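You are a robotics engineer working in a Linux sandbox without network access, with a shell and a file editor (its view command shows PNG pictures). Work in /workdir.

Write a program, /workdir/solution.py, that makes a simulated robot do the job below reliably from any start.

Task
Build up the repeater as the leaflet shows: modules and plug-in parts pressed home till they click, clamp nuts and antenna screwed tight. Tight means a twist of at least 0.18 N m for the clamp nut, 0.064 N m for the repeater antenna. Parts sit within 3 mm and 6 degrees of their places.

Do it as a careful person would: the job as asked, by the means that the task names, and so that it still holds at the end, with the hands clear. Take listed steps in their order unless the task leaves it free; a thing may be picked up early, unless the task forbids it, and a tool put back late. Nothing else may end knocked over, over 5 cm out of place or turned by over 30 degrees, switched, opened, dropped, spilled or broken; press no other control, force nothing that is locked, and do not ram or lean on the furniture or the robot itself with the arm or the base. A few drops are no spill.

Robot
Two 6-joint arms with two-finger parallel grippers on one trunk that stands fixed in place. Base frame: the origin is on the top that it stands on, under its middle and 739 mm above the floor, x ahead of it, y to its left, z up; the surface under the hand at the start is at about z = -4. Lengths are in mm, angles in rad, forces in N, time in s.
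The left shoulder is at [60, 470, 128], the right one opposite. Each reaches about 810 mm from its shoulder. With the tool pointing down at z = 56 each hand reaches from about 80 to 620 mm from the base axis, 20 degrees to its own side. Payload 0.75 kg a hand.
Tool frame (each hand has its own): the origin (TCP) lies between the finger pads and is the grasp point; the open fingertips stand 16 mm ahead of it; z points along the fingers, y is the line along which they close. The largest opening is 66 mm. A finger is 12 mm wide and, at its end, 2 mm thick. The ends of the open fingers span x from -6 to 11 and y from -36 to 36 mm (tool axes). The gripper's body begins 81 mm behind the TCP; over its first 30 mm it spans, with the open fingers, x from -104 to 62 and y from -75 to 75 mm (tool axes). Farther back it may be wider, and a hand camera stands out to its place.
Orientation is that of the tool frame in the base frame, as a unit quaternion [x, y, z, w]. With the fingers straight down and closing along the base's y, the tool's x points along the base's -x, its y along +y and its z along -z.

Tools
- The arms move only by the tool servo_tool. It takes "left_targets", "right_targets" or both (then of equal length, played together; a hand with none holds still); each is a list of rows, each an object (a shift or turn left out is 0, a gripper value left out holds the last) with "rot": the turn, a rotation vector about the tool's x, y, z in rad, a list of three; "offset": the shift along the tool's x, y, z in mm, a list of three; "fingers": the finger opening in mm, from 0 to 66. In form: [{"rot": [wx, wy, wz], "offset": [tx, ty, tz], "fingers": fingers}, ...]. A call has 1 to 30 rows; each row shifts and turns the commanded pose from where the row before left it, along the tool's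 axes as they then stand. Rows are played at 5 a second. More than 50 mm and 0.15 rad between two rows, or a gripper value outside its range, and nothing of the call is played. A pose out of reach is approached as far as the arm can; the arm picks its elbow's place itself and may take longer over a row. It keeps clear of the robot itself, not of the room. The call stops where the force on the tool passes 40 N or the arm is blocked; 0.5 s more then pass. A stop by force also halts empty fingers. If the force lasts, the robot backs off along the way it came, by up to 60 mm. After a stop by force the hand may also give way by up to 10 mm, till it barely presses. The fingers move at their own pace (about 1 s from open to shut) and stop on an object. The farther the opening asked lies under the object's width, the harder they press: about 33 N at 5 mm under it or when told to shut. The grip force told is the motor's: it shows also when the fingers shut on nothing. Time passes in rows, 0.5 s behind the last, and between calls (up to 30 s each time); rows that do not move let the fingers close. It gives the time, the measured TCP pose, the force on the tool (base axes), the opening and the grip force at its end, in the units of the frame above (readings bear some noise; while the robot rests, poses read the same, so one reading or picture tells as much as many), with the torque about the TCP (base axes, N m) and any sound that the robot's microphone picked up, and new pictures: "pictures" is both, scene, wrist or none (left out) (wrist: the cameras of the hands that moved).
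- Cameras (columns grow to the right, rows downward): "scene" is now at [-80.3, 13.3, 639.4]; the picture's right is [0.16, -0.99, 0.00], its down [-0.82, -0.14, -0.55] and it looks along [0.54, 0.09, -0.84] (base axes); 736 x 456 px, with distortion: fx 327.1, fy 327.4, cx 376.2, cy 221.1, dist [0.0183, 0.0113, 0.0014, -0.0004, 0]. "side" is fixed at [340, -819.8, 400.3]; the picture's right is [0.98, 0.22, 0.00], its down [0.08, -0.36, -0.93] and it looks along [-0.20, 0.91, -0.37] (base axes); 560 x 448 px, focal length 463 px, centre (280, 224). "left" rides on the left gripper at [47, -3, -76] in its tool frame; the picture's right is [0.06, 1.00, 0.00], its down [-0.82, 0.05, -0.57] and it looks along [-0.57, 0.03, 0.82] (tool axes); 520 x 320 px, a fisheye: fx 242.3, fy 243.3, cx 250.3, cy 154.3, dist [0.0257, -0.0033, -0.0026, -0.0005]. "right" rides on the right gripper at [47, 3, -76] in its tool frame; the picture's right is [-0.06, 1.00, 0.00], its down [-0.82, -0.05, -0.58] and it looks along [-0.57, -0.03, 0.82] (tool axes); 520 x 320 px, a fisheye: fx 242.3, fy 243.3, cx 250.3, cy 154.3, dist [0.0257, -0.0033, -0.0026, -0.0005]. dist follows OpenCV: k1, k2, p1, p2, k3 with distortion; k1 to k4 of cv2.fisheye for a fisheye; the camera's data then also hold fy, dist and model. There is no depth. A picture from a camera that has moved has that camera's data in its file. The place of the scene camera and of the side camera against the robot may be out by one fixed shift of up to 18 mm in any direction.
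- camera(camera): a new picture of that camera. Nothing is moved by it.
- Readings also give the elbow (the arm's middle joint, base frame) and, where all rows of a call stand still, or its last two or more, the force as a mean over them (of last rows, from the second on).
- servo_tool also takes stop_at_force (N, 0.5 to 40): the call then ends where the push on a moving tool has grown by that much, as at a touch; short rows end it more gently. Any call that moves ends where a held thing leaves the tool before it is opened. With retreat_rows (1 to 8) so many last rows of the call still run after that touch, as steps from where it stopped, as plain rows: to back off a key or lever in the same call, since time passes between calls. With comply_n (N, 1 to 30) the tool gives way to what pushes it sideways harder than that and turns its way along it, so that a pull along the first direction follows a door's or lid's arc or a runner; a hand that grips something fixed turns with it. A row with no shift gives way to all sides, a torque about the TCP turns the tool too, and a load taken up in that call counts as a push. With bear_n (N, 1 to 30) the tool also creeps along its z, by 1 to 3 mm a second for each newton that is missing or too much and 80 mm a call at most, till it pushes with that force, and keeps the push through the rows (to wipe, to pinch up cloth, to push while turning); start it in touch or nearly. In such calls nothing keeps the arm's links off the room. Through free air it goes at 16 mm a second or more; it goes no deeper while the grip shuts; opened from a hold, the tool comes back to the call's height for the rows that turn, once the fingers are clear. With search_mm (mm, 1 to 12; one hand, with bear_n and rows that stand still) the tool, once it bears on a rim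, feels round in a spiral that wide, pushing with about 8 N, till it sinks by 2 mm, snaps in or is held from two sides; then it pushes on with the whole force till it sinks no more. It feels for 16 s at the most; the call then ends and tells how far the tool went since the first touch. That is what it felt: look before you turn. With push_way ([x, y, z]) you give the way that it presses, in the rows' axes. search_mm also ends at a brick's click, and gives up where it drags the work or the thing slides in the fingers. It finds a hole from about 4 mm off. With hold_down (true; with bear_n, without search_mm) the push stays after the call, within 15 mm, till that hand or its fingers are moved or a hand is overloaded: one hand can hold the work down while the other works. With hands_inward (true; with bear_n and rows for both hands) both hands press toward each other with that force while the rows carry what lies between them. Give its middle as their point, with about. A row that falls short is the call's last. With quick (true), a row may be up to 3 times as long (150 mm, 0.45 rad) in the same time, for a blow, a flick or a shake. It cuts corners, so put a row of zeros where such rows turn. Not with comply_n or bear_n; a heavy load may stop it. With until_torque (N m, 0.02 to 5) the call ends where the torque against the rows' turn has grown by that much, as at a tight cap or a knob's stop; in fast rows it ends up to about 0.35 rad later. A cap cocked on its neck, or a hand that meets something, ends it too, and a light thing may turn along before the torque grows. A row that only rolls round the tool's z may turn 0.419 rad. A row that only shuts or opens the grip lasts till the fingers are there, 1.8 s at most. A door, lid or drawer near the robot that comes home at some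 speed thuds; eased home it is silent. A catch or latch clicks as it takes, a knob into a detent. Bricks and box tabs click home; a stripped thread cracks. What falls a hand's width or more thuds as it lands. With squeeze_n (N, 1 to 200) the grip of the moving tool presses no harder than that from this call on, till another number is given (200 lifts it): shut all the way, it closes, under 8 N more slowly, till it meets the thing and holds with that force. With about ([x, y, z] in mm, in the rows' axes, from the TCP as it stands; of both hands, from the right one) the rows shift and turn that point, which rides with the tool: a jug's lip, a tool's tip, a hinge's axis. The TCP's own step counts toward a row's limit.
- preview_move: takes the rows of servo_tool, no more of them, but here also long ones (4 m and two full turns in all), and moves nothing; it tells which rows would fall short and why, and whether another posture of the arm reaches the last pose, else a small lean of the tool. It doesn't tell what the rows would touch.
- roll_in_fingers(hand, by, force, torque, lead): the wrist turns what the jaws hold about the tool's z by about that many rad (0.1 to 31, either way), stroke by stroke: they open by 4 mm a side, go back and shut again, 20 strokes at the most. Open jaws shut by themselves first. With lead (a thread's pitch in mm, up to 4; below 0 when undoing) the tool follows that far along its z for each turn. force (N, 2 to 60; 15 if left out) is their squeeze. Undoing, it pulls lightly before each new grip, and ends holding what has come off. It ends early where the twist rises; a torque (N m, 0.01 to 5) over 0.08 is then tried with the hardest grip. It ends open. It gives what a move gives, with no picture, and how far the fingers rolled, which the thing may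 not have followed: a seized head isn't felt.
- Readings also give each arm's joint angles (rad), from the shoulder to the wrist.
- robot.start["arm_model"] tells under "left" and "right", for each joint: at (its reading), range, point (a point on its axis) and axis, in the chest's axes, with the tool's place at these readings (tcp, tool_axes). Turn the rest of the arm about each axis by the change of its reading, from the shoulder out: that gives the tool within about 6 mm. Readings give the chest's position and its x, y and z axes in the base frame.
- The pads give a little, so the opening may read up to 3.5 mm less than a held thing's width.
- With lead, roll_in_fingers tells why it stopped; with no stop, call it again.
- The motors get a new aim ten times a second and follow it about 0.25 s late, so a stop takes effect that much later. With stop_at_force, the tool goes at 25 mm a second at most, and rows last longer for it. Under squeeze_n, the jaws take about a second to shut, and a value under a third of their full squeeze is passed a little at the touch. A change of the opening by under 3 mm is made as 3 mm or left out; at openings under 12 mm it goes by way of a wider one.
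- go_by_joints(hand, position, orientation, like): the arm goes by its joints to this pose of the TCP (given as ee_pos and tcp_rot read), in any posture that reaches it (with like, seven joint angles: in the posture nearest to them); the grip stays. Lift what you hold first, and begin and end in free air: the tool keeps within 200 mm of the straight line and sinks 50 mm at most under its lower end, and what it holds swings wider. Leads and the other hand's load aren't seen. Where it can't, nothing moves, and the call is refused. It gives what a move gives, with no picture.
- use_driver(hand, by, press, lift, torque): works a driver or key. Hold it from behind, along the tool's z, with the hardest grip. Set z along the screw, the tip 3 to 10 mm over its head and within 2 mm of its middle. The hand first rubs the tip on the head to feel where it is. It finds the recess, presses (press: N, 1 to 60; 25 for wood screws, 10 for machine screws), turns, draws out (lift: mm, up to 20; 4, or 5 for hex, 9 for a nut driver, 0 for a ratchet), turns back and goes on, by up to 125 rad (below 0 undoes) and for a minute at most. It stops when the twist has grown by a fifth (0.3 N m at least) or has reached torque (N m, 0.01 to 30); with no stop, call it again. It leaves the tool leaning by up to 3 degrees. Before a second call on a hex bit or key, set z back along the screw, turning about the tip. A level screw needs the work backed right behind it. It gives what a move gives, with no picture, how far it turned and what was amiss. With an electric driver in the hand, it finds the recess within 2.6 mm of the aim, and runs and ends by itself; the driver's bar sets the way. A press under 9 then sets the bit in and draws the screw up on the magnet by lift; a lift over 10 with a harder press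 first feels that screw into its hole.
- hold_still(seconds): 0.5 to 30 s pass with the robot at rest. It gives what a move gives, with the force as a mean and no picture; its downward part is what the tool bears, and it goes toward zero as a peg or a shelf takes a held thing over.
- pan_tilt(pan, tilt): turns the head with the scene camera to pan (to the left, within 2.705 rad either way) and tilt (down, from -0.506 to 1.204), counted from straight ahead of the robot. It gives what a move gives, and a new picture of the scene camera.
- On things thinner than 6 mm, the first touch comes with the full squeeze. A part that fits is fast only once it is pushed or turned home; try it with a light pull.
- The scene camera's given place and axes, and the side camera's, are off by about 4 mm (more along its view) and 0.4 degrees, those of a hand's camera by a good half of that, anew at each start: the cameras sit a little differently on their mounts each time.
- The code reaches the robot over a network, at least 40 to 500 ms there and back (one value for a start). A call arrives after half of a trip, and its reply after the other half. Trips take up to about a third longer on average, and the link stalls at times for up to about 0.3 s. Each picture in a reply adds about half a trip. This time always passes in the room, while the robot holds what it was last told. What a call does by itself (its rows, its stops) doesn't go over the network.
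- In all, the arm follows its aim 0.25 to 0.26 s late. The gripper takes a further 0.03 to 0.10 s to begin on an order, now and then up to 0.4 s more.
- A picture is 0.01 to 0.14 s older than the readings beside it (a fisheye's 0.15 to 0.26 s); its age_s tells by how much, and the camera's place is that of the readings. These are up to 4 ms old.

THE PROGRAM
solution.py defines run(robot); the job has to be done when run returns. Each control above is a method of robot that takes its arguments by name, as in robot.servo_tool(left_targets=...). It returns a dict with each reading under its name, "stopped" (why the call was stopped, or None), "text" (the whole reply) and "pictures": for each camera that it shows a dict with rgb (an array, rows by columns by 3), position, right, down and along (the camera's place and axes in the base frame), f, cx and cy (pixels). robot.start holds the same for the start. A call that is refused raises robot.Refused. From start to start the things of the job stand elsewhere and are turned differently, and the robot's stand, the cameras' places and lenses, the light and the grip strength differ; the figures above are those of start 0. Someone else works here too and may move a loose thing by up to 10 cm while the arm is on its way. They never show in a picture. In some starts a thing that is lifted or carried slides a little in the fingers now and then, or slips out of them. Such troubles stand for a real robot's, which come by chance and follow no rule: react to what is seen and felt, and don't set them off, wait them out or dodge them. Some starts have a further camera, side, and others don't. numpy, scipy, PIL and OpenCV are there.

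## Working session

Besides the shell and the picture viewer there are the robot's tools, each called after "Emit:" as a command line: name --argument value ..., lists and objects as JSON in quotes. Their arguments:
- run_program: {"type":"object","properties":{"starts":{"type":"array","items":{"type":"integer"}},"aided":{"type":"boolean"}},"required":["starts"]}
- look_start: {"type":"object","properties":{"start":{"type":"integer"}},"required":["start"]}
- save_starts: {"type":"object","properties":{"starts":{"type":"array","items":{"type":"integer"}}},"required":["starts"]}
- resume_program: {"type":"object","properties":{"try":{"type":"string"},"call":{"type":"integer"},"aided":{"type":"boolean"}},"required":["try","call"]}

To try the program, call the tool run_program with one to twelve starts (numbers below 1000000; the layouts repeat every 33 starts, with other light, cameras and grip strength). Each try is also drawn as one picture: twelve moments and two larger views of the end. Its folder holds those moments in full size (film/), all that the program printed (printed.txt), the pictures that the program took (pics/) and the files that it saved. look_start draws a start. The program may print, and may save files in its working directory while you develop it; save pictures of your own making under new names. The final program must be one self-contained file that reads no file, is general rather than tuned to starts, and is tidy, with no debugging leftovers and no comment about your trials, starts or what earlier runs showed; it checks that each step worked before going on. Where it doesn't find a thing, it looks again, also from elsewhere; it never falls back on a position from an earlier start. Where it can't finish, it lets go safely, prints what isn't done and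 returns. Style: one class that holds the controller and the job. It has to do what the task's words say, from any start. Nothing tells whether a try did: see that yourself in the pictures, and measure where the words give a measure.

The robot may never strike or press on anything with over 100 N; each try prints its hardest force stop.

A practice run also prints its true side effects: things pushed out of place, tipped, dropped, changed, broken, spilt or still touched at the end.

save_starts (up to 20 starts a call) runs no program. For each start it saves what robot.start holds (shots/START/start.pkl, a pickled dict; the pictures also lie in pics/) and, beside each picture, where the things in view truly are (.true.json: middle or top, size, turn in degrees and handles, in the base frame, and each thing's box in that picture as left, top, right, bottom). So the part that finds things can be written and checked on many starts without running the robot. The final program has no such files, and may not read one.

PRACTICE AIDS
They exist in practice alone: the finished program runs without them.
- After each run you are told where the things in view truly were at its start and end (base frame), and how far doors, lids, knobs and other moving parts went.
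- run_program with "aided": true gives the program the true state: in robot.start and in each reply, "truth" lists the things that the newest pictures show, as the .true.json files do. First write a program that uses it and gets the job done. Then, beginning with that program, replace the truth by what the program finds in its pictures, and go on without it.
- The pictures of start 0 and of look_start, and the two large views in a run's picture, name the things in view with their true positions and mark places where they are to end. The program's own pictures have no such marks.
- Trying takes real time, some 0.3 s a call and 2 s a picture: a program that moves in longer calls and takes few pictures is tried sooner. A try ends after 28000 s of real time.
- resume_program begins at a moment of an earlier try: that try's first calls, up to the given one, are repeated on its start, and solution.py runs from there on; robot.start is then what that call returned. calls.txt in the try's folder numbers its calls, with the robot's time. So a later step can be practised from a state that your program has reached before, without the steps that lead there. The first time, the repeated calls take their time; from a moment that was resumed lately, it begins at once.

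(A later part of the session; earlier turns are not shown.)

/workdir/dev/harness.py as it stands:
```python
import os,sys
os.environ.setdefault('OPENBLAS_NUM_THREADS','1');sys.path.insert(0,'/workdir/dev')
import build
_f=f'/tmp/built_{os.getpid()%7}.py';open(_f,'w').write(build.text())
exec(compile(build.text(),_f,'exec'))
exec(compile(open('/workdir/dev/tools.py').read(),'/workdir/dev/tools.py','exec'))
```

```bash
cd /workdir && cat src/p8_handle.py
```

```text
    # ------------------------------------------------------------ handling

    def check_grip(self, hand):
        """Finds in the last picture how the held part sits in the fingers. A single unclear picture is passed over."""
        part, tool = self.held, self.tool(hand)
        view = make_view(self.reading["pictures"][hand])
        view.pose, view.leniency = tool @ nudged(self.mounts[hand], self.state[MOUNTS[hand]]), 0.5
        result, slid = find_grip(view, part, tool, self.grips, max(self.shares[-2:]))
        self.shares.append(result.share)
        if max(self.shares[-2:]) < UNCLEAR or self.opening(hand) < 3:
            raise RuntimeError("it is not seen in the fingers")
        if result.share >= UNCLEAR:
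            # The outline of the dark knob tells little of its distance.
            pose = plumbed(view, part, result.pose, tool @ self.grips[0]) if part.kind == "knob" else result.pose
            self.grip = inverse(tool) @ pose
            if slid:
                self.grips[1:] = *self.grips[1:][-1:], self.grip
        part.pose = tool @ self.grip

    def approach(self, part, hand, pose, opening):
        """Takes the tool to a pose near the part, and finds the part anew from there."""
        self.travel(hand, joints_for(hand, pose), fingers=opening, pictures="wrist")
        view = self.last_view(hand)
        view.leniency = 0.4
        result = refit([view], part, part.pose, RESTING * 1.5, self.hiders(part))
        if result.found[0] < 0.5 * result.sought[0] - 3:
            raise RuntimeError("it is not where it was")
        if result.share > 0.5 and result.sought[0] > 10:
            part.pose = result.pose

    def pick(self, part, move):
        """Takes the part up. Grasps like this one count as a little worse from now on, so that a new attempt differs."""
        hand, grasps = move.hand, part.grasps
        alike = (grasps.poses[:, :3, 2] @ (part.twins @ move.grasp)[:, :3, 2].T).max(1) > 0.96
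        grasps.costs = grasps.costs + 0.6 * (alike & (grasps.widths == move.width))
        self.approach(part, hand, part.pose @ move.grasp @ shift(z=-STANDOFF), OPEN)
        goal = part.pose @ move.grasp
        self.glide(hand, goal @ shift(z=-STANDOFF + 8), 3, fingers=min(move.width + PICK_GAPE, OPEN))
        self.trim(hand)
        self.glide(hand, goal, 6, 2)
        self.settle(hand)
        self.fingers(hand, 0)
        part.misses = part.misses + 1 if self.opening(hand) < 3 else 0
        if part.misses > 1:
            part.ruled_out.append(place(part.pose, part.middle))
            part.pose = None
        if abs(self.opening(hand) - move.width + 1) > 4:
            raise RuntimeError("the fingers did not close on it")
        grip = inverse(self.tool(hand)) @ part.pose
        grip[1, 3] -= place(grip, move.grasp[:3, 3])[1]
        self.held, self.grip = part, grip @ inverse(move.twin)
        self.grips, self.shares = [self.grip], [0.72]
        self.glide(hand, shift(z=part.lift) @ goal, 8, 2, pictures="wrist")
        self.check_grip(hand)
        if self.shares[-1] < UNCLEAR:
            self.grope(part, hand, goal @ self.grip)
            raise RuntimeError("it has slid too far in the fingers")

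    def let_go(self, hand, gape):
        """Opens the fingers by the gape and draws them back."""
        self.relax(hand, 1.0)
        part, self.held = self.held, None
        part.pose = self.tool(hand) @ self.grip
        self.fingers(hand, min(self.opening(hand) + gape + 1, OPEN))

    def put(self, part, hand, pose):
        """Sets the held part down. The spot counts as blocked unless the part gets there."""
        self.travel(hand, joints_for(hand, shift(z=25) @ pose @ inverse(self.grip)), pictures="wrist")
        self.check_grip(hand)
        self.check_room(hand, pose)
        goal = pose @ inverse(self.grip)
        part.blocked.append(place(pose, part.middle))
        self.glide(hand, shift(z=7) @ goal, 6)
        self.trim(hand)
        self.glide(hand, shift(z=-1.5) @ goal, 3)
        part.blocked.pop()
        self.let_go(hand, PICK_GAPE)
        part.pose = pose
        self.glide(hand, goal @ shift(z=-STANDOFF), 8)

    def grope(self, part, hand, pose):
        """Lowers a part that may hang lower than is known toward a pose, and lets go once it bears on something."""
        lags = [np.inf] * 2
        for goal in between(tool_at(hand, self.goals[hand]), pose @ inverse(self.grip), 5):
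            self.glide(hand, goal, 3)
            lags.append(self.lag(hand)[2])
            if lags[-1] > lags[-3] + 7:
                break
        self.let_go(hand, PICK_GAPE)
        part.pose = pose
        self.glide(hand, leaned(hand, self.tool(hand) @ shift(z=-STANDOFF)), 8)

    def lay_down(self, part, hand):
        """Sets the held part on the table, as low as its grip allows."""
        rests = turn("y", np.pi + np.arange(-75, 76, 3) * DEG) @ self.grip
        rests[:, :3, 3] -= place(rests, part.middle)
        rests[:, 2, 3] -= place(rests, part.balls[:, :3])[..., 2].min(1)
        stops, seen = self.stops_for(part, rests), self.shares[-1] >= UNCLEAR
        tools = stops @ inverse(self.grip)
        joints = joints_for(hand, np.array([tools, shift(z=40 if seen else part.lift + 10) @ tools, tools @ shift(z=-STANDOFF)]))
        cost = (20 * place(stops, part.middle)[:, 2] / part.size.max() + 0.01 * rows_for(joints[0] - self.joints(hand))
                + 20 * np.maximum(0.2 - joint_room(joints).min(0), 0))
        order, bodies = np.argsort(cost), self.bodies(part)
        order = order[joint_room(joints[:, order]).min(0) > -0.05]
        for batch in np.array_split(order, len(order) // 100 + 1):
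            good = batch[self.room_at(hand, joints[0, batch], min(self.opening(hand) + PICK_GAPE, OPEN), bodies) > -0.5]
            if len(good) and seen:
                return self.put(part, hand, stops[good[0]])
            if len(good):
                self.travel(hand, joints[1, good[0]])
                return self.grope(part, hand, stops[good[0]])
        raise RuntimeError("there is no room to set it down")

    def drag(self, part):
        """Drags a part that can't be gripped into the open, with the fingertips on its top."""
        touch, planned = self.plan_drag(part), part.pose
        hand, push = touch.hand, 15 if part.size.max() > 100 else 6
        self.approach(part, hand, shift(z=30) @ touch.pose, touch.width)
        start = shift(*place(part.pose, part.middle)[:2] - place(planned, part.middle)[:2]) @ touch.pose
        self.glide(hand, shift(z=12) @ start, 4)
        self.trim(hand)
        self.glide(hand, shift(z=3) @ start, 3)
        self.glide(hand, start, 2, 3, push=push)
        self.glide(hand, shift(*touch.way) @ start, 4, 2, push=push)
        if self.lag(hand)[2] > -4:
            part.pose = shift(*(touch.way + self.lag(hand)[:3])[:2]) @ part.pose
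        self.glide(hand, shift(*touch.way + 30 * EZ) @ start, 8)

    def find_seat(self, part, hand):
        """The part's seat, as the last picture shows it from where the hand is reckoned to be."""
        view = self.last_view(hand)
        self.register(view)
        seat = self.camera_of(view, self.state) @ inverse(view.pose) @ self.chassis() @ part.seat
        if self.held:
            self.check_grip(hand)
        hosts = [host for host in self.parts[:4] if host.seated and part.kind in PLUGS
                 and abs(host.seat[0, 3] - part.seat[0, 3]) < 30]
        if hosts:
            spread = [0.8, 0.8, 0.4, 0.003, 0.003, 0.006]
            found = [refit([view], host, seat @ inverse(part.seat) @ host.seat, spread, self.hiders(host)).pose
                     @ inverse(host.seat) @ part.seat for host in hosts]
            seat = nudged(seat, np.mean([difference(pose, seat) for pose in found], 0))
        return seat

    def landing(self, part, hand, rim):
        """By the last picture: the seat, where the held part is from it, how high it stands and whether it is in."""
        hanging, seat = self.grip, self.find_seat(part, hand)
        tool = inverse(seat) @ self.tool(hand)
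        miss = step_of(tool @ self.grip)
        height = miss[2] + abs(miss[[4, 3]]) @ part.size[:2] / 2
        off = norm(miss[:2])
        if part.kind == "nut":
            entered = off < 2.6 and -3 < miss[2] - part.proud < 1.8
        elif part.kind == "antenna":
            # Its foot is hard to see against the chassis, so it has to be low enough by the grip seen in the air too.
            entered = off < 4 and -3 < max(miss[2], (tool @ hanging)[2, 3]) - part.proud < max(5.5 - 1.5 * off, 2.7)
        else:
            play = max(5 - 1.5 * off, 2.3) if part.kind == "key" else 2.3
            entered = off < 5 and height < (rim - 6.7 if part.kind == "knob" else max(rim - 3.2, part.proud + play))
        return Record(seat=seat, miss=miss[:3], height=height, entered=entered)

    def hover(self, part, hand):
        """Brings the held part over its seat, and gives that."""
        seat = self.chassis() @ part.seat
        self.check_room(hand, shift(z=part.lift - 15) @ seat)
        self.travel(hand, joints_for(hand, shift(z=part.lift) @ seat @ inverse(self.grip)), pictures="wrist")
        seat = self.find_seat(part, hand)
        self.check_room(hand, shift(z=part.depth + 5) @ seat)
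        self.glide(hand, shift(z=part.depth + 11) @ seat @ inverse(self.grip), 8, 2, pictures="wrist")
        self.trim(hand)
        return self.find_seat(part, hand)

    def check_room(self, hand, pose):
        """Makes sure that the hand can bring the held part, as that sits in the fingers now, to a pose."""
        tool = pose @ inverse(self.grip)
        room = clearance(balls_at(tool, np.r_[HAND_BALLS, finger_balls(self.opening(hand))]), self.bodies())
        if room < -2.5 or joint_room(joints_for(hand, tool)) < -0.08:
            raise RuntimeError("it has slid too far in the fingers")

    def check_hold(self, part, hand, seat):
        """Makes sure that the part is held well enough to be seated."""
        self.check_room(hand, seat @ shift(z=part.proud))
        if clearance(np.r_[FINGER_TIP - 2 * EZ, 0][None], [(part.model, self.grip)]) > 0:
            raise RuntimeError("it hangs by its edge")

    def insert(self, part, hand):
        """Lowers the held part into its seat. Where it lands on the rim, the next likeliest place is tried."""
        seat, rim, (dip, push) = self.hover(part, hand), part.depth, LANDINGS[part.kind]
        offsets, bias = np.stack(np.mgrid[-7:7.1:0.25, -7:7.1:0.25], -1), np.zeros(2)
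        chances = (3 + norm(offsets) ** 2 / 2 + 0.6 * (offsets @ self.grip[1, :2]) ** 2) ** -2
        for _ in range(14):
            self.check_hold(part, hand, seat)
            aim = offsets.reshape(-1, 2)[ndimage.gaussian_filter(chances, 3).argmax()]
            above, near, down = seat @ shift(*aim - bias, rim + np.array([4, 3 - dip, -dip])) @ inverse(self.grip)
            self.glide(hand, above, 2)
            if part.kind == "knob":
                self.feel(hand)
            else:
                lower = shift(z=-np.clip(self.lag(hand)[2] - 1, 0, 7))
                self.glide(hand, lower @ near, 1.2)
                self.glide(hand, lower @ down, 1, 2, push=push, pictures="wrist")
            bias += 0.6 * np.clip(self.lag(hand)[:3] @ seat[:3, :2] - bias, -2.5, 2.5)
            landing = self.landing(part, hand, rim)
            if landing.entered and part.kind in PLUGS:
                # A hand at a slant jams under a hard push; the fingertips then press the part home later.
                hardest = 31 if self.tool(hand)[2, 2] < -0.85 or part.kind == "key" else 24
                self.push_home(hand, shift(z=-max(landing.miss[2], 2)) @ self.tool(hand), 13, hardest)
                if not self.clicked:
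                    self.relax(hand, 6, pictures="wrist")
                    landing = self.landing(part, hand, rim)
            # The tall key would tip over if it were let go before it clicks.
            if self.clicked or (landing.entered and (part.kind != "key" or landing.miss[2] < 2.5)):
                break
            seat, rim = landing.seat, min(max(landing.height, rim + 0.2), part.depth + (0 if part.kind == "module" else 3))
            chances *= 1 - 0.85 * np.exp(-(norm(offsets - landing.miss[:2]) / 1.1) ** 4)
            chances *= 1 - 0.3 * np.exp(-norm(offsets - aim) ** 2)
            self.relax(hand)
            self.glide(hand, shift(z=8) @ self.tool(hand), 3)
            if part.kind == "antenna":
                self.relax(hand, pictures="wrist")
                self.check_grip(hand)
        else:
            raise RuntimeError("it does not go in")
        if part.kind not in PLUGS:
            self.sink(part, hand, landing.seat @ shift(*landing.miss[:2], part.proud) @ inverse(self.grip))
        self.let_go(hand, SEAT_GAPE + 1)
        self.check_seat(part, hand)

    def sink(self, part, hand, pose):
        """Lowers a part that has entered its seat till it rests there, as it should at this tool pose."""
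        # The ends of the dark antenna are hard to see, so it is felt whether it stands on something.
        probe = 7 * (part.kind == "antenna")
        self.glide(hand, shift(z=-probe) @ pose, 1.5, 2, push=6 if part.kind == "module" else 2)
        height = (self.tool(hand) - pose)[2, 3]
        if height > 7 or (probe and height < -probe / 2):
            raise RuntimeError("it does not come to rest in its seat")

    def feel(self, hand):
        """Lowers the held part lightly, and feels round till it sinks."""
        self.command("servo_tool", **{f"{hand}_targets": [{}] * 3}, bear_n=4, search_mm=3.5,
                     push_way=(-self.tool(hand)[2, :3]).tolist())
        self.take_aim(hand)
        self.relax(hand, 5, pictures="wrist")

    def push_home(self, hand, pose, push, hardest):
        """Pushes down toward a tool pose, harder whenever it stalls, till there is a click; gives the height left."""
        height, limit = (self.tool(hand) - pose)[2, 3], min(hardest, 32)
        while not self.clicked and height > -4 and push < hardest and norm(self.reading[f"{hand}_contact_force"]) < limit:
            self.glide(hand, shift(z=max(height - 2, 0)) @ pose, 2, 3, push=push)
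            height, before = (self.tool(hand) - pose)[2, 3], height
            push += 5 if before - height < 1.5 else 2
        return height

    def check_seat(self, part, hand):
        """Draws the open hand back, and looks whether the part stands in its seat."""
        self.glide(hand, leaned(hand, self.tool(hand) @ shift(z=-STANDOFF)), 6, 2, pictures="wrist")
        view = self.last_view(hand)
        view.leniency = 0.5
        self.register(view)
        sway = 1.5 + part.tilt * 6
        result = refit([view], part, part.pose, np.array([sway, sway, 3, part.tilt / 2, part.tilt / 2, 0.02]), self.hiders(part), 3)
        part.pose = result.pose
        if not self.clicked and not (result.share > 0.45 and self.in_seat(part)):
            raise RuntimeError("it does not stand in its seat")

    def in_seat(self, part):
        """Whether the part stands in its seat, if not yet home. The antenna's foot is hard to see, so its middle counts."""
        pose = max(inverse(self.chassis() @ part.seat) @ part.pose @ part.twins, key=lambda pose: pose[0, 0])
        level = part.middle[2] if part.kind == "antenna" else part.top - part.size[2]
        play = {"module": 10, "antenna": 7}.get(part.kind, 5)
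        off, turned = norm(place(pose, level * EZ)[:2]), step_of(pose)[3:]
        return off < 4.5 and -5 < pose[2, 3] < part.proud + play and norm(turned[:2]) < part.tilt and abs(turned[2]) < 0.25

    def push_on(self, part, x, hardest):
        """Pushes with the shut fingertips on the top of a part in its seat; gives how far above its place that stays."""
        seat = self.chassis() @ part.seat
        touch = self.plan_touch(part, seat, place(seat, at(x, 0, min(part.top, 60))))
        if touch is None:
            raise RuntimeError("no hand can press it")
        self.travel(touch.hand, joints_for(touch.hand, shift(z=30) @ touch.pose), fingers=0)
        self.glide(touch.hand, shift(z=part.proud + 1) @ touch.pose, 3)
        height = self.push_home(touch.hand, touch.pose, 6, hardest)
        self.glide(touch.hand, shift(z=30) @ touch.pose, 8)
        return height

    def check_ends(self, bar):
        """Feels whether both ends of the bar have gone down over their studs."""
        left, right = (self.push_on(bar, BAYS[paint], 7) for paint in ("red", "yellow"))
        if max(left, right) > 9:
            slope = (left - right) / (BAYS["yellow"] - BAYS["red"])
            bar.pose = self.chassis() @ bar.seat @ shift(z=(left + right) / 2) @ turn("y", slope)
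            raise RuntimeError("it rests on top of a stud")

    def press(self, part):
        """Presses a part that stands in its seat home."""
        height = self.push_on(part, 0, 50)
        # A part that stays at its seated height through several hard presses is home, though its click was missed.
        part.presses = part.presses + 1 if -4 < height < 1 else 0
        if not self.clicked and part.presses < 3:
            raise RuntimeError("it does not click")

    def roll(self, hand, angle, **options):
        """Turns the tool about its own axis."""
        count = int(abs(angle) / 0.41) + 1
        self.aims[hand], self.goals[hand] = self.aims[hand] @ turn("z", angle), self.goals[hand] + (0, 0, 0, 0, 0, angle)
        self.command("servo_tool", **{f"{hand}_targets": [{"rot": [0, 0, angle / count]}] * count}, **options)

    def stroke(self, part, hand, pose, angle, push=0.0, **options):
        """Grips a part at a tool pose, turns it and goes back open; gives whether its twist ended the turn."""
        start = joints_for(hand, leaned(hand, pose))
        self.relax(hand, goal=start)
        self.fingers(hand, 0)
        if abs(self.opening(hand) - part.grasps.widths[0]) > 3:
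            raise RuntimeError("the fingers did not close on it")
        if push:
            self.relax(hand, push, self.goals[hand])
        self.roll(hand, angle, **options)
        stop = self.reading["stopped"]
        if push and not stop:
            self.relax(hand, goal=self.goals[hand])
        self.fingers(hand, part.size[0] + PICK_GAPE)
        if stop and "torque" not in stop:
            raise RuntimeError(stop)
        if stop:
            self.take_aim(hand)
        self.roll(hand, start[5] - self.goals[hand][5])
        return bool(stop)

    def screw(self, part):
        """Runs a part down its thread and tightens it."""
        hold = shift(z=max(part.top - 24, 3.5) + FINGER_TIP[2]) @ turn("y", np.pi)
        seat, torque = self.chassis() @ part.seat, TORQUES[part.kind]
        hand = min(HANDS, key=lambda hand: norm(seat[:3, 3] - SHOULDERS[hand]))
        start = turn("z", joints_for(hand, seat @ hold)[5] + STROKE / 2) @ shift(z=np.clip((part.pose - seat)[2, 3], 0, part.proud))
        above = leaned(hand, seat @ start @ hold @ shift(z=-STANDOFF))
        self.travel(hand, joints_for(hand, above), fingers=part.size[0] + PICK_GAPE, pictures="wrist")
        seat = self.find_seat(part, hand)
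        part.pose = seat @ start
        self.glide(hand, leaned(hand, part.pose @ hold), 6, 2)
        self.settle(hand)
        for count in range(14):
            grasp = part.pose @ hold @ shift(-part.size[0] / 10)
            if (self.stroke(part, hand, part.pose @ hold, STROKE, 3.0 * (count == 0), until_torque=0.6 * torque)
                    and any(self.stroke(part, hand, grasp, 1.0, until_torque=1.05 * torque) for _ in range(4))):
                break
            part.pose[2, 3] = max(part.pose[2, 3] - PITCH * STROKE / (2 * np.pi), seat[2, 3])
        else:
            raise RuntimeError("it does not get tight")
        # A stop turns the hand back a little, so the last strokes go on till the pads slip.
        for _ in range(3):
            self.stroke(part, hand, grasp, 0.6)
        reckoned = part.pose[2, 3]
        self.check_seat(part, hand)
        if min(reckoned, part.pose[2, 3]) > seat[2, 3] + 3.4:
            raise RuntimeError("it is tight before it is down")
```

```bash
cd /workdir && ls runs/049_start532 | head; grep -n "search_mm" runs/049_start532/calls.txt | cut -c1-200; cat dev/knobs.py; cat dev/fin.py | head -60
```

```text
calls.txt
film
film.png
pics
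printed.txt
solution.py
import sys,glob,re
for f in sorted(g for p in sys.argv[1].split(',') for g in glob.glob(f'/workdir/runs/{p}*/dbg.txt')):
    cur=None;out=''
    for l in open(f):
        l=re.sub(r' +',' ',l).replace('[ ','[').replace(' ]',']')
        if 'BEGIN' in l:cur='knob' in l
        if not cur:continue
        if 'PLAN' in l and 'seat' in l: out+='\n'+f.split('/')[3][-3:]+l.split()[0]+' '+l.split()[-6][0]+l.split()[-2]
        m=re.search(r'first touch: \[(\S+), (\S+), (\S+)\]',l)
        if m:out+=f' |{"sank" if "sank" in l else "none" if "None" in l else l.split("): ")[1][:14]} {m[1]},{m[2]},{m[3]}'
        m=re.search(r'miss \[(\S+ \S+ \S+) .*?\] \[\S+ \S+ (\S+)\] (\w+)',l)
        if m:out+=f' ({m[1]}{"!" if m[3]=="IN" else ""})'
        if re.search(' (push|press) ',l):out+=' '+l.split()[2][:2]+l.split()[-1].split('.')[0]
        if 'snap' in l:out+=' SNAP'
        if 'MISHAP' in l: out+=' MISHAP'
    print(out,end='')
print()
# views of a final-build run, rebuilt from its pics
from bench import *
import harness
def pics_of(run):
    return sorted(((int(os.path.basename(f).split('_')[0]),os.path.basename(f)[:-4].split('_')[1],f) for f in glob.glob(f'/workdir/runs/{run}/pics/*.png')))
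def start_job(run):
    st=pickle.load(open(f'/workdir/shots/{run.split("start")[1]}/start.pkl','rb'));j=RepeaterJob(Record(start=st));j.find_mounts();return j
def view_of(j,cam,f,opening=66):
    d=loadpic(f);r=dict(j.reading,pictures={cam:d})
    if cam in HANDS:
        T=make_view(d).pose@inverse(j.mounts[cam]);r[cam+'_ee_pos']=T[:3,3];r[cam+'_tcp_rot']=Rotation.from_matrix(T[:3,:3]).as_quat();r[cam+'_grip_width']=opening
    j.reading=r;return j.last_view(cam)
def surveys(run):
    P=pics_of(run);return [P[i:i+12] for i,p in enumerate(P) if p[1]=='scene' and p[0]]
```

```bash
cd /workdir && wc -l runs/049_start532/calls.txt; grep -n -i "felt\|sank\|search\|first touch" runs/049_start532/calls.txt | cut -c1-260; sed -n '1,3p' runs/049_start532/calls.txt | cut -c1-200; cd dev; python knobs.py 036,037,038 | cut -c1-260
```

```text
934 runs/049_start532/calls.txt
1 2.0 s go_by_joints
2 8.5 s servo_tool
3 9.6 s go_by_joints

369#700 r-7>-7 |sank -0.2,1.6,-8.8 (-0.5 0.5 1.1!) pu17 SNAP pu17
372#627 r-7>-7 |none 0.3,-0.3,-0.3 (-1.4 1.2 -0.7!) pu9 pu15 SNAP pu18
373#673 r-15>-15 |sank 0.7,2.5,-9.5 (-2. 2.2 -1.1!) SNAP pu15
379#662 r15>15 |sank -0.4,-0.4,-1.2 SNAP (-0.5 -0. -1.3!)
382#695 l-22>-22 |sank -3.0,-0.1,-9.2 (0.3 -1.8 -0.2!) pu15 pu23 SNAP pu28
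383#659 l-15>-15 |none -0.8,0.8,0.0 (-0. 0.8 0.4!) SNAP pu15
389#684 l-1>0 |none -0.5,-1.3,-1.6 (2.6 0. 6.8) |sank -1.9,0.6,-2.6 (0.3 -2.8 4.) |sank 0.8,3.1,-8.7 (0.2 2.3 -3.5!) pu17 pu25 pu28 (-0.2 2.5 -3.6!) pr11 pr16 SNAP pr20
390#655 r0>0 |sank -0.4,-5.5,-3.3 (7.6 3.1 5.1) |sank 0.9,-3.1,-4.6 (0.8 1.6 2.9!) pu15 pu21 pu27 pu27 pu32 (0.9 1.1 3.9) MISHAP
390#693 l-23>-22 |sank -1.8,-0.9,-9.3 (0.6 -1.7 0.7!) pu12 SNAP pu18
392#640 l-15>-15 |none -0.3,-0.2,-0.1 (0.2 0.2 1.!) SNAP pu17
393#647 r-23>-22 |none -0.1,-1.4,-0.3 (-1.8 2.3 -0.1!) SNAP pu17
394#665 l-0>0 |none -0.5,-0.1,-0.1 (-0.1 1.2 -0.6!) pu17 SNAP pu20
395#672 r-15>-15 |sank -0.2,0.0,-7.9 (-0.8 1.5 -0.1!) pu16 SNAP pu20
398#709 r7>7 |sank -1.6,-0.5,-9.1 (-0.8 -1. 0.1!) SNAP pu9
399#684 r-15>-15 MISHAP
399#691 r-15>-15 |sank 1.2,2.0,-8.8 (-1.5 2.1 -1.1!) pu13 SNAP pu20
401#654 r-15>-15 |sank -1.9,-0.2,-9.0 (-0.6 0.6 0.8!) SNAP pu12
407#624 r-7>-7 |sank 1.0,1.6,-8.7 (-2. 1.2 -1.2!) pu16 pu14 SNAP pu17
409#634 l-23>-22 |sank -2.2,2.3,-9.0 (-0.5 -0.3 2.3!) SNAP pu13
410#649 r-22>-22 |sank 0.6,0.5,-8.0 (-0.4 1.1 0.4!) pu15 pu16 SNAP pu20
411#641 r-7>-7 |sank 1.6,1.5,-8.9 (-0.4 0.8 0.4!) pu15 SNAP pu11
413#656 r-15>-15 |none 1.7,1.6,-0.7 (-1.6 2. -1.1!) SNAP pu6
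419#658 r-23>-22 |sank 0.7,-0.1,-8.1 (-1.7 2.7 -0.5!) pu11 pu12 SNAP pu14
420#714 l-22>-22 |sank -2.4,-1.0,-7.8 (0.2 -2.4 0.5!) pu14 pu19 pu28 pu38 (-0.1 -3. -1.4!) pr6 pr10 SNAP pr16
421#683 r-22>-22 |none -0.7,-0.5,-0.4 (-1.9 1.9 -0.2!) pu16 SNAP pu22 MISHAP MISHAP MISHAP
424#839 r-38>52 |sank 0.4,0.3,-0.2 (-0.2 1.8 -1.7!) pu16 pu22 (-0.7 1.7 -1.9!) MISHAP pr10 pr17 pr19 SNAP pr26
429#754 l-0>0 |sank 2.3,-1.4,-9.4 (-0.6 1.4 -0.3!) SNAP pu13
430#724 r38>38 |the force on t 0.1,0.5,-0.3 (-1. 0.1 -0.8!) pu15 SNAP pu29
432#671 r-15>-15 |sank 1.0,0.9,-8.9 (-1. 1.4 -0.4!) pu10 pu18 SNAP pu20
433#683 r-22>-22 |sank 0.4,2.1,-9.0 (-1.7 2. -1.!) pu12 pu13 SNAP pu18
436#643 r-15>-15 |sank -0.3,0.9,-5.2 (-1.2 1.3 3.4) |none 1.9,1.6,-3.3 (-1.8 2.4 -1.9!) pu18 SNAP pu20
437#697 l-0>0 |sank 0.3,0.0,-8.0 (0.3 1.4 0.4!) pu15 SNAP pu21
441#614 r-7>-7 |sank -0.4,-0.1,-7.9 (0.3 1. 1.1!) pu17 SNAP pu21
447#628 r-22>-22 |none 1.7,0.2,-0.9 (-1.5 2.3 -0.6!) pu15 SNAP pu26
450#692 r-0>0 |none -0.2,0.2,-0.1 (0.1 2. -0.1!) pu17 pu16 SNAP pu22
451#739 r-7>-7 |none 0.7,-0.1,-0.7 (-0.2 0.6 1.8!) SNAP pu17
453#679 r45>45 |sank -0.3,0.1,-2.7 (-2.8 -0.6 1.2!) pu17 pu25 (-2.4 -0.6 1.4!) pr9 pr10 pr16 SNAP pr21
457#704 r-45>45 |none -0.1,-0.9,-0.8 (0.5 2.2 -2.6!) pu14 SNAP pu20
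```

```bash
cd /workdir && cat dev/mz.py; cat dev/mont.py; cat dev/nuts.py; sed -n 793,838p solution.py; grep -n "LANDINGS\b" -A3 solution.py | head -12; ls runs/048_start521/pics | head -5; cat runs/048_start521/pics/$(ls runs/048_start521/pics | grep json | tail -1)
```

```text
# mz.py cols scale x0 y0 w h RUN:n,n.. : zoomed montage
import sys,glob,cv2,numpy as np
from mont import mont
T=[];s=float(sys.argv[2]);x,y,w,h=map(int,sys.argv[3:7])
for a in sys.argv[7:]:
  r,ns=a.split(':')
  for n in ns.split(','):
    im=cv2.imread(glob.glob(f'/workdir/runs/{r}/pics/{int(n):03d}_*.png')[0])[y:y+h,x:x+w];im=cv2.resize(im,None,fx=s,fy=s,interpolation=cv2.INTER_AREA if s<1 else cv2.INTER_CUBIC)
    im=np.uint8(255*(im/255)**.6);cv2.putText(im,r[-3:]+':'+n,(3,14),0,.5,(0,255,255),1);T.append(im)
mont(T,int(sys.argv[1]),out='/workdir/v/a.png')
import cv2,numpy as np,sys
def mont(ims,cols,scale=1,out=None,interp=cv2.INTER_CUBIC):
    ims=[cv2.imread(i) if isinstance(i,str) else i for i in ims]
    ims=[cv2.resize(i,None,fx=scale,fy=scale,interpolation=interp) if scale!=1 else i for i in ims]
    h=max(i.shape[0] for i in ims);w=max(i.shape[1] for i in ims)
    rows=(len(ims)+cols-1)//cols
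    M=np.zeros((rows*h,cols*w,3),np.uint8)
    for k,i in enumerate(ims): M[k//cols*h:k//cols*h+i.shape[0],k%cols*w:k%cols*w+i.shape[1]]=i if i.ndim==3 else i[...,None]
    if out: cv2.imwrite(out,M)
    return M
if __name__=='__main__':
    mont(sys.argv[4:],int(sys.argv[2]),float(sys.argv[3]),sys.argv[1])
from bench import *
D=[]
for run in runs(sys.argv[1]):
    for l in open(f'/workdir/runs/{run}/dbg.txt'):
        m=re.match(r'#(\d+) \d+ +(.*)',l)
        if not m:continue
        n,s=int(m[1]),m[2]
        if s.startswith('BEGIN'):name=s[6:].strip();cur=None
        if sys.argv[2] not in name:continue
        v=np.array([float(x) for x in re.findall(r'-?\d+\.?\d*',s)])
        if s.startswith('miss'):cur=[run[-3:],n,norm(v[:2]),v[2],' IN ' in s,v[8],v[-1],None,''];D.append(cur)
        elif cur and s.startswith('check_seat') and cur[7] is None:cur[7]=v[[0,2,3,4]]
        elif cur and s.startswith('MISHAP'):cur[8]+=s[-20:]
A=np.array([d[2:7] for d in D if d[4]],float);print(len(A),'off,h,f,lag');print(np.percentile(A[:,[0,1,3,4]],[0,10,50,90,97,100],axis=0).T)
for d in D:
    if d[8] or not d[4] or d[2]>1.6 or d[3]>7:print(d[0],d[1],*[f'{x:.1f}' for x in d[2:7]],d[7],d[8])
def knob():
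    grasps = [pinches(ACROSS_X, 20, [(0, 0, 9)], np.arange(-180, 180, 7.5), [4, 1])]
    body = rod(19.1, (0, 17), "dark")
    body.edges[abs(body.edges[:, 8]) > 0.5, 14] = PAINT_NAMES.index("glossy")
    return part_of("squelch knob", "knob", "dark", model(body), (BAYS["green"], REAR_Y, MODULE_TOP), 10, grasps,
                   [UPRIGHT, UPSIDE_DOWN, ON_BACK], 24)


def nut(name, x):
    shape = model(disc(at(0, 0, 14), 24.9, "any"), disc(at(0, 0, 14), 6, "dark"), disc(at(0, 0, 4), 24.9, "any", -EY),
                  disc(at(0, 0, 0), 13, "any", -EY), disc(at(0, 0, 0), 6, "dark", -EY),
                  solid((-12.5, -12.5, 4), (12.5, 12.5, 14)), solid((-6, -6, 0), (6, 6, 4)),
                  mirrors=[band(24.9, (4, 14)), band(13, (0, 3.7))])
    angles = np.arange(-180, 180, 7.5)
    grasps = [pinches(ACROSS_X, 25, [(0, 0, 9)], angles, [3.5, 2]),
              pinches(ACROSS_X, 25, [(0, 0, 9)], angles[abs(np.sin(angles * DEG)) > 0.55], [0], cost=0.6)]
    part = part_of(name, "nut", "light", shape, (x, POST_Y, MODULE_TOP + 10), STUD_TOP - MODULE_TOP - 10, grasps,
                   [UPRIGHT, UPSIDE_DOWN, ON_BACK, ON_FRONT, turn("x", 0.75), turn("x", -0.75)], 24)
    part.rests, part.stands = part.rests[:3], part.rests[3:]
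    # Bare metal is light only where it mirrors a lamp.
    part.tints.append("warm")
    return part


def antenna():
    body = rod((15.8, 15, 12.5, 11.7), (0, 24, 38, 84), "dark")
    body.edges = body.edges[body.edges[:, 8] < 0.5]
    shape = model(body, disc(at(0, 0, 84), 11.5, "any"))
    grasps = [pinches(ACROSS_X, 12, [(0, 0, 60), (0, 0, 45)], [angle], [3], final=abs(angle) < 40)
              for angle in range(-75, 76, 15)]
    part = part_of("antenna", "antenna", "dark", shape, SOCKET, 9, grasps, [ON_BACK], 24)
    part.stands = [shift(z=-12), *shift(z=-12) @ turn("z", np.arange(0, 360, 60) * DEG) @ turn("x", 0.11)]
    part.holder = TRAY_AT + (90, 80, 0)
    return part


def clamp_bar():
    shape = model(oblong(at(0, 0, 10), 255.5, 15.4, "light"), solid((-128, -8, 0), (128, 8, 10)),
                  *(disc(at(x, 0, 10), 6.6, "dark") for x in (-POST_X, POST_X)))
    grasps = [pinches(ACROSS_Y, 16, [(0, 0, 5), (-15, 0, 5), (15, 0, 5)], range(-30, 31, 10), [2.5, 1])]
    return part_of("clamp bar", "bar", "light", shape, (0, POST_Y, MODULE_TOP), STUD_TOP - MODULE_TOP, grasps, [UPRIGHT], 2)


LINK_Y, FRONT_Y, REAR_Y = -48, -16, 14


1156:LANDINGS = {**dict.fromkeys(PLUGS, (6, 7)), "module": (6, 1), "bar": (6, 1), "nut": (2, 1), "antenna": (7, 2)}
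1157-TORQUES, PITCH, STROKE = {"nut": 0.18, "antenna": 0.064}, 1.0, 5.3
1158-# Points of the bench that each hand looks at in a survey, and its bearing in degrees.
1159-OUTLOOKS = {"right": [(330, -150, 0), (150, 30, 180), (300, 160, 120), (390, 240, 40), (420, 10, 90)],
--
1988:        seat, rim, (dip, push) = self.hover(part, hand), part.depth, LANDINGS[part.kind]
1989-        offsets, bias = np.stack(np.mgrid[-7:7.1:0.25, -7:7.1:0.25], -1), np.zeros(2)
1990-        chances = (3 + norm(offsets) ** 2 / 2 + 0.6 * (offsets @ self.grip[1, :2]) ** 2) ** -2
1991-        for _ in range(14):
000_left.json
000_left.png
000_right.json
000_right.png
000_scene.json
{"position": [276.2, -23.9, 257.5], "right": [-1.0, 0.0052, 0.0008], "down": [0.0048, 0.8495, 0.5276], "along": [0.0021, 0.5276, -0.8495], "f": 242.3, "cx": 250.3, "cy": 154.3, "fy": 243.3, "dist": [0.0257, -0.0033, -0.0026, -0.0005], "model": "fisheye", "age_s": 0.191}
```

```bash
cd /workdir/dev && cat spy.py | head -150; cat x1.py; cat lg.sh
```

```text
# ---- dev instrumentation
exec(open('/workdir/dev/tools.py').read())
SPY=Record(job=None,n=0,f=None,ctx='')
def say(*a): SPY.job.robot.say(*[np.round(x,1) if isinstance(x,np.ndarray) and x.size>2 else x for x in a])
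def keep(tag,**k):
    if SPY.f is None:SPY.f=open('spy.pkl','wb');os.makedirs('ov',exist_ok=True)
    j=SPY.job;pickle.dump((tag,j.robot.n,dict(k,parts=[(p.pose,p.seated) for p in j.parts],state=j.state)),SPY.f);SPY.f.flush()
def overlay(tag,sights):
    os.makedirs('ov',exist_ok=True);cv2.imwrite(f'ov/{SPY.job.robot.n:04d}_{tag.replace(" ","_")}.jpg',draw(sights,2,text=f'{os.getcwd().split("start")[-1]}#{SPY.job.robot.n} {tag}'),[1,80])
def B(p,T=None): return place(inverse(SPY.job.bench()),place(p.pose if T is None else T,p.middle)).round()
def _wrap():
    global refit,recognise,fit,find_grip
    r0,c0,f0,h0=refit,recognise,fit,find_grip
    D=lambda part,a,b:step_of(inverse(a@shift(*part.middle))@b@shift(*part.middle))*U
    def fit(*a,**k):
        r=f0(*a,**k);SPY.fit=r;return r
    def refit(views,part,pose,spread,hiders=(),tries=2):
        r=r0(views,part,pose,spread,hiders,tries);who=sys._getframe(1).f_code.co_name;view=views[-1]
        if who not in('<genexpr>','<listcomp>','best_of','recognise','find_grip','check_neighbours','find_seat'):
            say(f' {who} {r.share:.2f}/{r.sought.sum():.0f}',D(part,pose,r.pose) if who=='pick' else step_of(inverse(SPY.job.chassis()@part.seat)@r.pose)*U)
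            overlay(who,[sight_of(view,part.model,r.pose,hiders=hiders)]);keep(who,view=slim(view),name=part.name,pose=pose,out=r.pose,spread=spread)
        elif who=='find_seat' and r.share<.7:say(f' host {r.share:.2f}/{r.sought.sum():.0f}',D(part,pose,r.pose))
        elif who=='check_neighbours' and r.share<.55 and r.sought[0]>20:say(f' neighbour {part.name} {r.share:.2f}/{r.sought.sum():.0f}')
        return r
    def find_grip(view,part,tool,grips,expected):
        r,sl=h0(view,part,tool,grips,expected);grip=grips[-1];d=D(part,tool@grip,r.pose);say(f' {"SLID" if sl else "grip"} {r.share:.2f}/{r.sought.sum():.0f}',d)
        overlay('grip',[sight_of(view,part.model,r.pose)]);keep('grip',view=slim(view),name=part.name,tool=tool,grip=grip,expected=expected,out=r.pose);return r,sl
    def recognise(views,part,feet,reach,hiders=(),guesses=()):
        r=c0(views,part,feet,reach,hiders,guesses);view=views[-1]
        if sys._getframe(1).f_code.co_name=='inspect':
            say(f' inspect {part.name} {view.hand} {r.belief:.2f}',r.sure,B(part,r.pose),r.pose[2,:3],r.shares.round(2).tolist());overlay('rec',[sight_of(view,part.model,r.pose,hiders=hiders)])
            keep('rec',view=slim(view),looks=len(views),name=part.name,feet=feet,reach=reach,out=r.pose,guesses=guesses)
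        else:SPY.tried.setdefault(part.name,[]).append(r)
        return r
    J=RepeaterJob;g0=J.register
    def register(s,view,*a,**k):
        p=view.pose;ok=g0(s,view,*a,**k);r=SPY.fit
        say(' register',ok if r.sought.sum()>70 else 'True-few',r.shares.round(2).tolist(),r.sought.round().tolist(),difference(view.pose,p)*U,s.state[28:]*([1,1,57.3]*2));return ok
    J.register=register
    s0=J.search
    def search(s,parts,views):
        SPY.tried={};keep('search',views=[slim(v) for v in views],name=[p.name for p in parts],a=[p.ruled_out for p in parts]);old=[p.pose for p in parts];s0(s,parts,views)
        for p,o in zip(parts,old):
            if len(parts)==1 or o is None or p.pose is None or norm(B(p)-B(p,o))>15:say(' found' if len(parts)>1 else 'SEARCH',p.name,None if p.pose is None else B(p),' '.join(f'{r.belief:.2f}'[1:]+'*'*(r.pose is p.pose) for r in SPY.tried.get(p.name,[])))
    J.search=search
    p0=J.plan
    def plan(s,part,*a,**k):
        snapshot(s);m=p0(s,part,*a,**k)
        if m is None:return say('NOPLAN',part.name)
        tl=lambda T:np.degrees(np.arccos(-T[2,2]))*np.sign(T[2,0]+1e-6);end=s.chassis()@part.seat@m.twin if m.stop is None else m.stop
        say(f'PLAN {part.name} {m.hand} w{m.width:.0f} c{m.cost:.1f} g{part.grasps.costs[m.index]:.1f} {tl(part.pose@m.grasp):.0f}>{tl(end@m.grasp):.0f}','seat' if m.stop is None else B(part,m.stop));return m
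    J.plan=plan
    def tell(name):
        f=getattr(J,name)
        def g(s,*a,**k):
            say('CALL',name);r=f(s,*a,**k)
            if name=='plan_drag':say(' way',r.hand,r.way,r.pose[2,:3])
            return r
        setattr(J,name,g)
    for name in('plan_drag','lay_down','survey'):tell(name)
    f1=J.fingers
    def fingers(s,hand,w,**k):
        T=s.tool(hand);f1(s,hand,w,**k)
        if sys._getframe(1).f_code.co_name!='stroke':say(f' fingers {w:.0f} ->',s.opening(hand),'off',difference(T,tool_at(hand,s.goals[hand]))[:3],'moved',difference(s.tool(hand),T)[:3],s.reading[hand+'_grasp_force'])
    J.fingers=fingers
    m0=J.landing
    def landing(s,part,hand,rim):
        m=m0(s,part,hand,rim);L=sys._getframe(1).f_locals
        say('miss',step_of(inverse(m.seat)@s.tool(hand)@s.grip)*U,F(s,hand),'IN' if m.entered else 'out','aim',L['aim'].round(1),'lag',(s.lag(hand)[:3]@m.seat[:3,:3]));return m
    J.landing=landing
    l0=J.glide
    def glide(s,hand,pose,*a,**k):
        l0(s,hand,pose,*a,**k);f=sys._getframe(1)
        if f.f_code.co_name=='push_home':say(' push' if s.held else ' press',hand,k['push'],difference(s.tool(hand),f.f_locals['pose'])[:3],F(s,hand))
        if f.f_code.co_name=='drag':say(' drag',s.lag(hand)[:3],F(s,hand))
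    J.glide=glide
    t0=J.settle
    def settle(s,hand):
        if norm(s.lag(hand)[:3])>2.5:say(' settle',s.lag(hand)[:3],F(s,hand))
        t0(s,hand)
    J.settle=settle
    i0=J.attempt
    def attempt(s,what,step,*a):
        snapshot(s);say('BEGIN',what);r=i0(s,what,step,*a);say('DONE' if r else 'GAVE UP',what)
        return r
    J.attempt=attempt
    k0=J.stroke
    def stroke(s,part,hand,pose,angle,*a,**k):
        r=k0(s,part,hand,pose,angle,*a,**k);say(f' stroke {angle} {k.get("until_torque",0):.2f}',r,SPY.roll[-2]);return r
    J.stroke=stroke;k1=J.roll;SPY.roll=[]
    def roll(s,hand,angle,**k):
        q=s.joints(hand)[5];g=tool_at(hand,s.goals[hand]);k1(s,hand,angle,**k);SPY.roll.append(f'{s.joints(hand)[5]-q:.2f} {difference(s.tool(hand),g)[:3].round(1)} {F(s,hand)} {s.reading[hand+"_wrist_torque"][2]} {s.opening(hand)} {s.reading[hand+"_grasp_force"]}')
    J.roll=roll
_wrap()
def F(j,h): return np.array(j.reading.get(h+'_mean force') or j.reading[h+'_contact_force'])
def snapshot(j):
    d={k:v for k,v in vars(j).items() if k not in('robot','reading','parts','held','views')};d['parts']=[{k:v for k,v in vars(p).items() if k in('pose','seated','trace')} for p in j.parts]
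    d['held']=[p is j.held for p in j.parts];os.makedirs('snap',exist_ok=True);pickle.dump(d,open(f'snap/{j.robot.n}.pkl','wb'))
def print(*a,**k):
    import builtins
    if 'file' in k:return builtins.print(*a,**k)
    t=' '.join(map(str,a));e=sys.exc_info()[1]
    if e is not None:
        t=t.split(', attempt')[0]+' '+str(e).split('): ')[-1][:42]
        if not isinstance(e,RuntimeError):say('CRASH',traceback.format_exc());t='CRASH '+t
    say('MISHAP' if e else 'PRINT',t);builtins.print(f'#{SPY.job.robot.n}',t)
def run(robot):
    robot=Rec(robot);j=SPY.job=RepeaterJob(robot)
    if not RESUME:return j.build()
    restore(j,RESUME)
    for p in j.parts:
        if not p.seated and (not j.attempt(p.name,j.install,p) or p.name==UNTIL):break
    j.attempt('withdrawing',j.withdraw)
RESUME=UNTIL=None
RESUME=None
#!/bin/bash
# lg.sh RUN FROM TO [exclude-regex]
awk -F'[# ]' -v a=$2 -v b=$3 '$2>=a && $2<=b' /workdir/runs/$1/dbg.txt | grep -v -E "${4:-SNAP|register True}" | sed 's/  */ /g;s/\[ /[/g;s/ \]/]/g' | cut -c1-${W:-140}
```

```bash
cd /workdir && for r in 048_start521 048_start528 049_start541; do echo $r; ls runs/$r/pics | grep png | awk -F'[_.]' '$1>=140 && $1<=560 {printf "%s%s ",$1+0,substr($2,1,1)}'; echo; done
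```

```text
048_start521
146l 151l 153l 154l 158l 162l 171l 172l 175l 179l 180l 188l 192l 195l 196l 199l 203l 212l 213l 217l 218l 220l 223l 227l 239r 240r 241r 246r 248r 258l 265l 266l 267l 271l 275l 277l 279l 280l 283l 284l 285l 286l 293l 295l 301l 302l 306l 307l 315l 319l 321l 322l 325l 331l 335l 337l 406l 410r 411r 412r 416r 417r 419r 422r 426r 430l 496l 501r 503r 507r 509r 517l 521l 523l 524l 528l 533l 538l 541r 542r 546r 548r 557l 
048_start528
142l 146l 148l 150l 153l 157l 168l 169l 172l 173l 177l 180l 187l 192l 194l 195l 198l 203l 212l 213l 218l 219l 220l 223l 227l 240r 242r 245l 249l 250l 252l 255l 260l 264l 266l 268l 269l 274l 275l 276l 279l 283l 285l 355l 359r 360r 361r 363r 364r 365r 370r 372r 373r 376r 381r 386r 390r 401l 402l 403l 407l 409l 410l 414l 418l 419l 487l 492r 493r 497r 498r 508l 512l 514l 515l 518l 523l 524l 526l 530l 531l 532l 535l 539l 543r 544r 555r 557r 
049_start541
145l 149l 151l 153l 156l 160l 175l 177l 178l 182l 183l 191l 195l 198l 205l 210l 212l 213l 216l 221l 236l 237l 238l 240l 241l 242l 246l 247l 248l 252l 256l 268r 269r 270r 274r 275r 285l 289l 291l 292l 296l 300l 302l 371l 376r 377r 378r 383r 385r 386r 389r 394r 399r 404r 409r 415r 420r 425r 430r 435r 440r 445r 450r 456r 460r 469l 470l 474r 478r 480r 481r 484r 489r 494r 499r 504r 510r 515r 520r 525r 530r 535r 540r 545r 550r 554r 
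```

```bash
cd /workdir/dev && python mz.py 4 1.6 140 70 220 160 048_start521:275,277,279,280,283,284,285,286 048_start528:264,266,268,269,274,275,276,279
```

```text
(no output)
```

View /workdir/v/a.png

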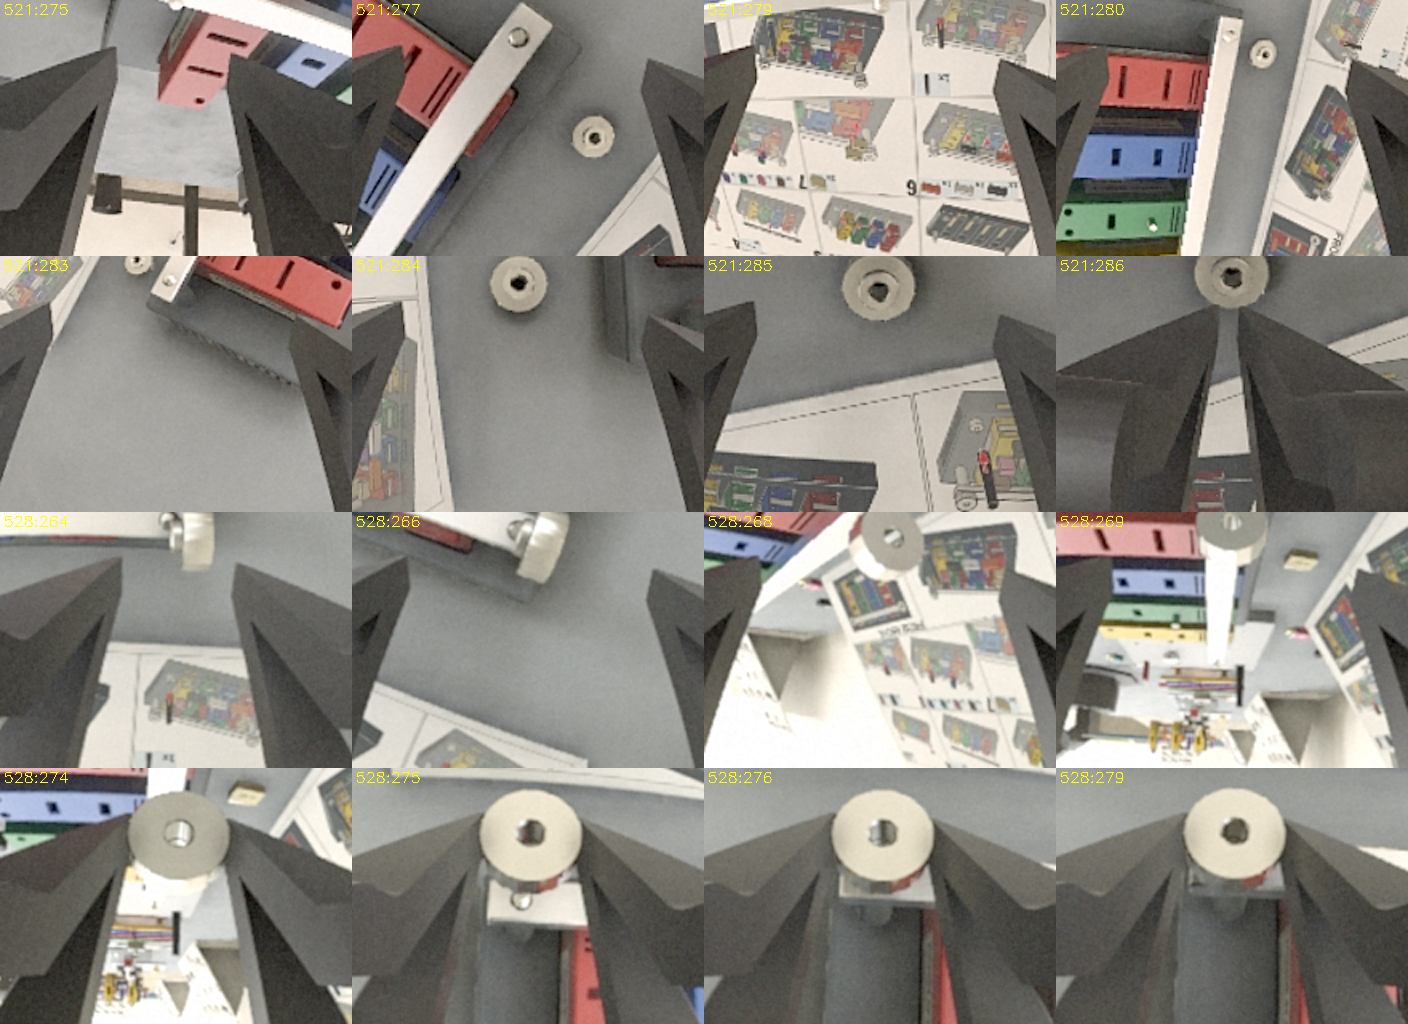

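```bash
cd /workdir/dev && ls ../runs/049_start541/pics | grep png | awk -F'[_.]' '$1>=550 && $1<=700 {printf "%s%s ",$1+0,substr($2,1,1)}'; python mz.py 5 2 190 70 140 120 048_start521:258,265,266,267,271 048_start528:249,250,252,255,260 049_start541:385,386,389,394,399,481,484,489,494,499
```

```text
550r 554r 564l 565l 566l 570l 571l 572l 575l 580l 585l 590r 591r 593r 594r 595r 596r 597r 601r 604r 611r 615r 616r 617r 620r 624r 625r 688r 689r 690r 694r 695r 696r 699r 
```

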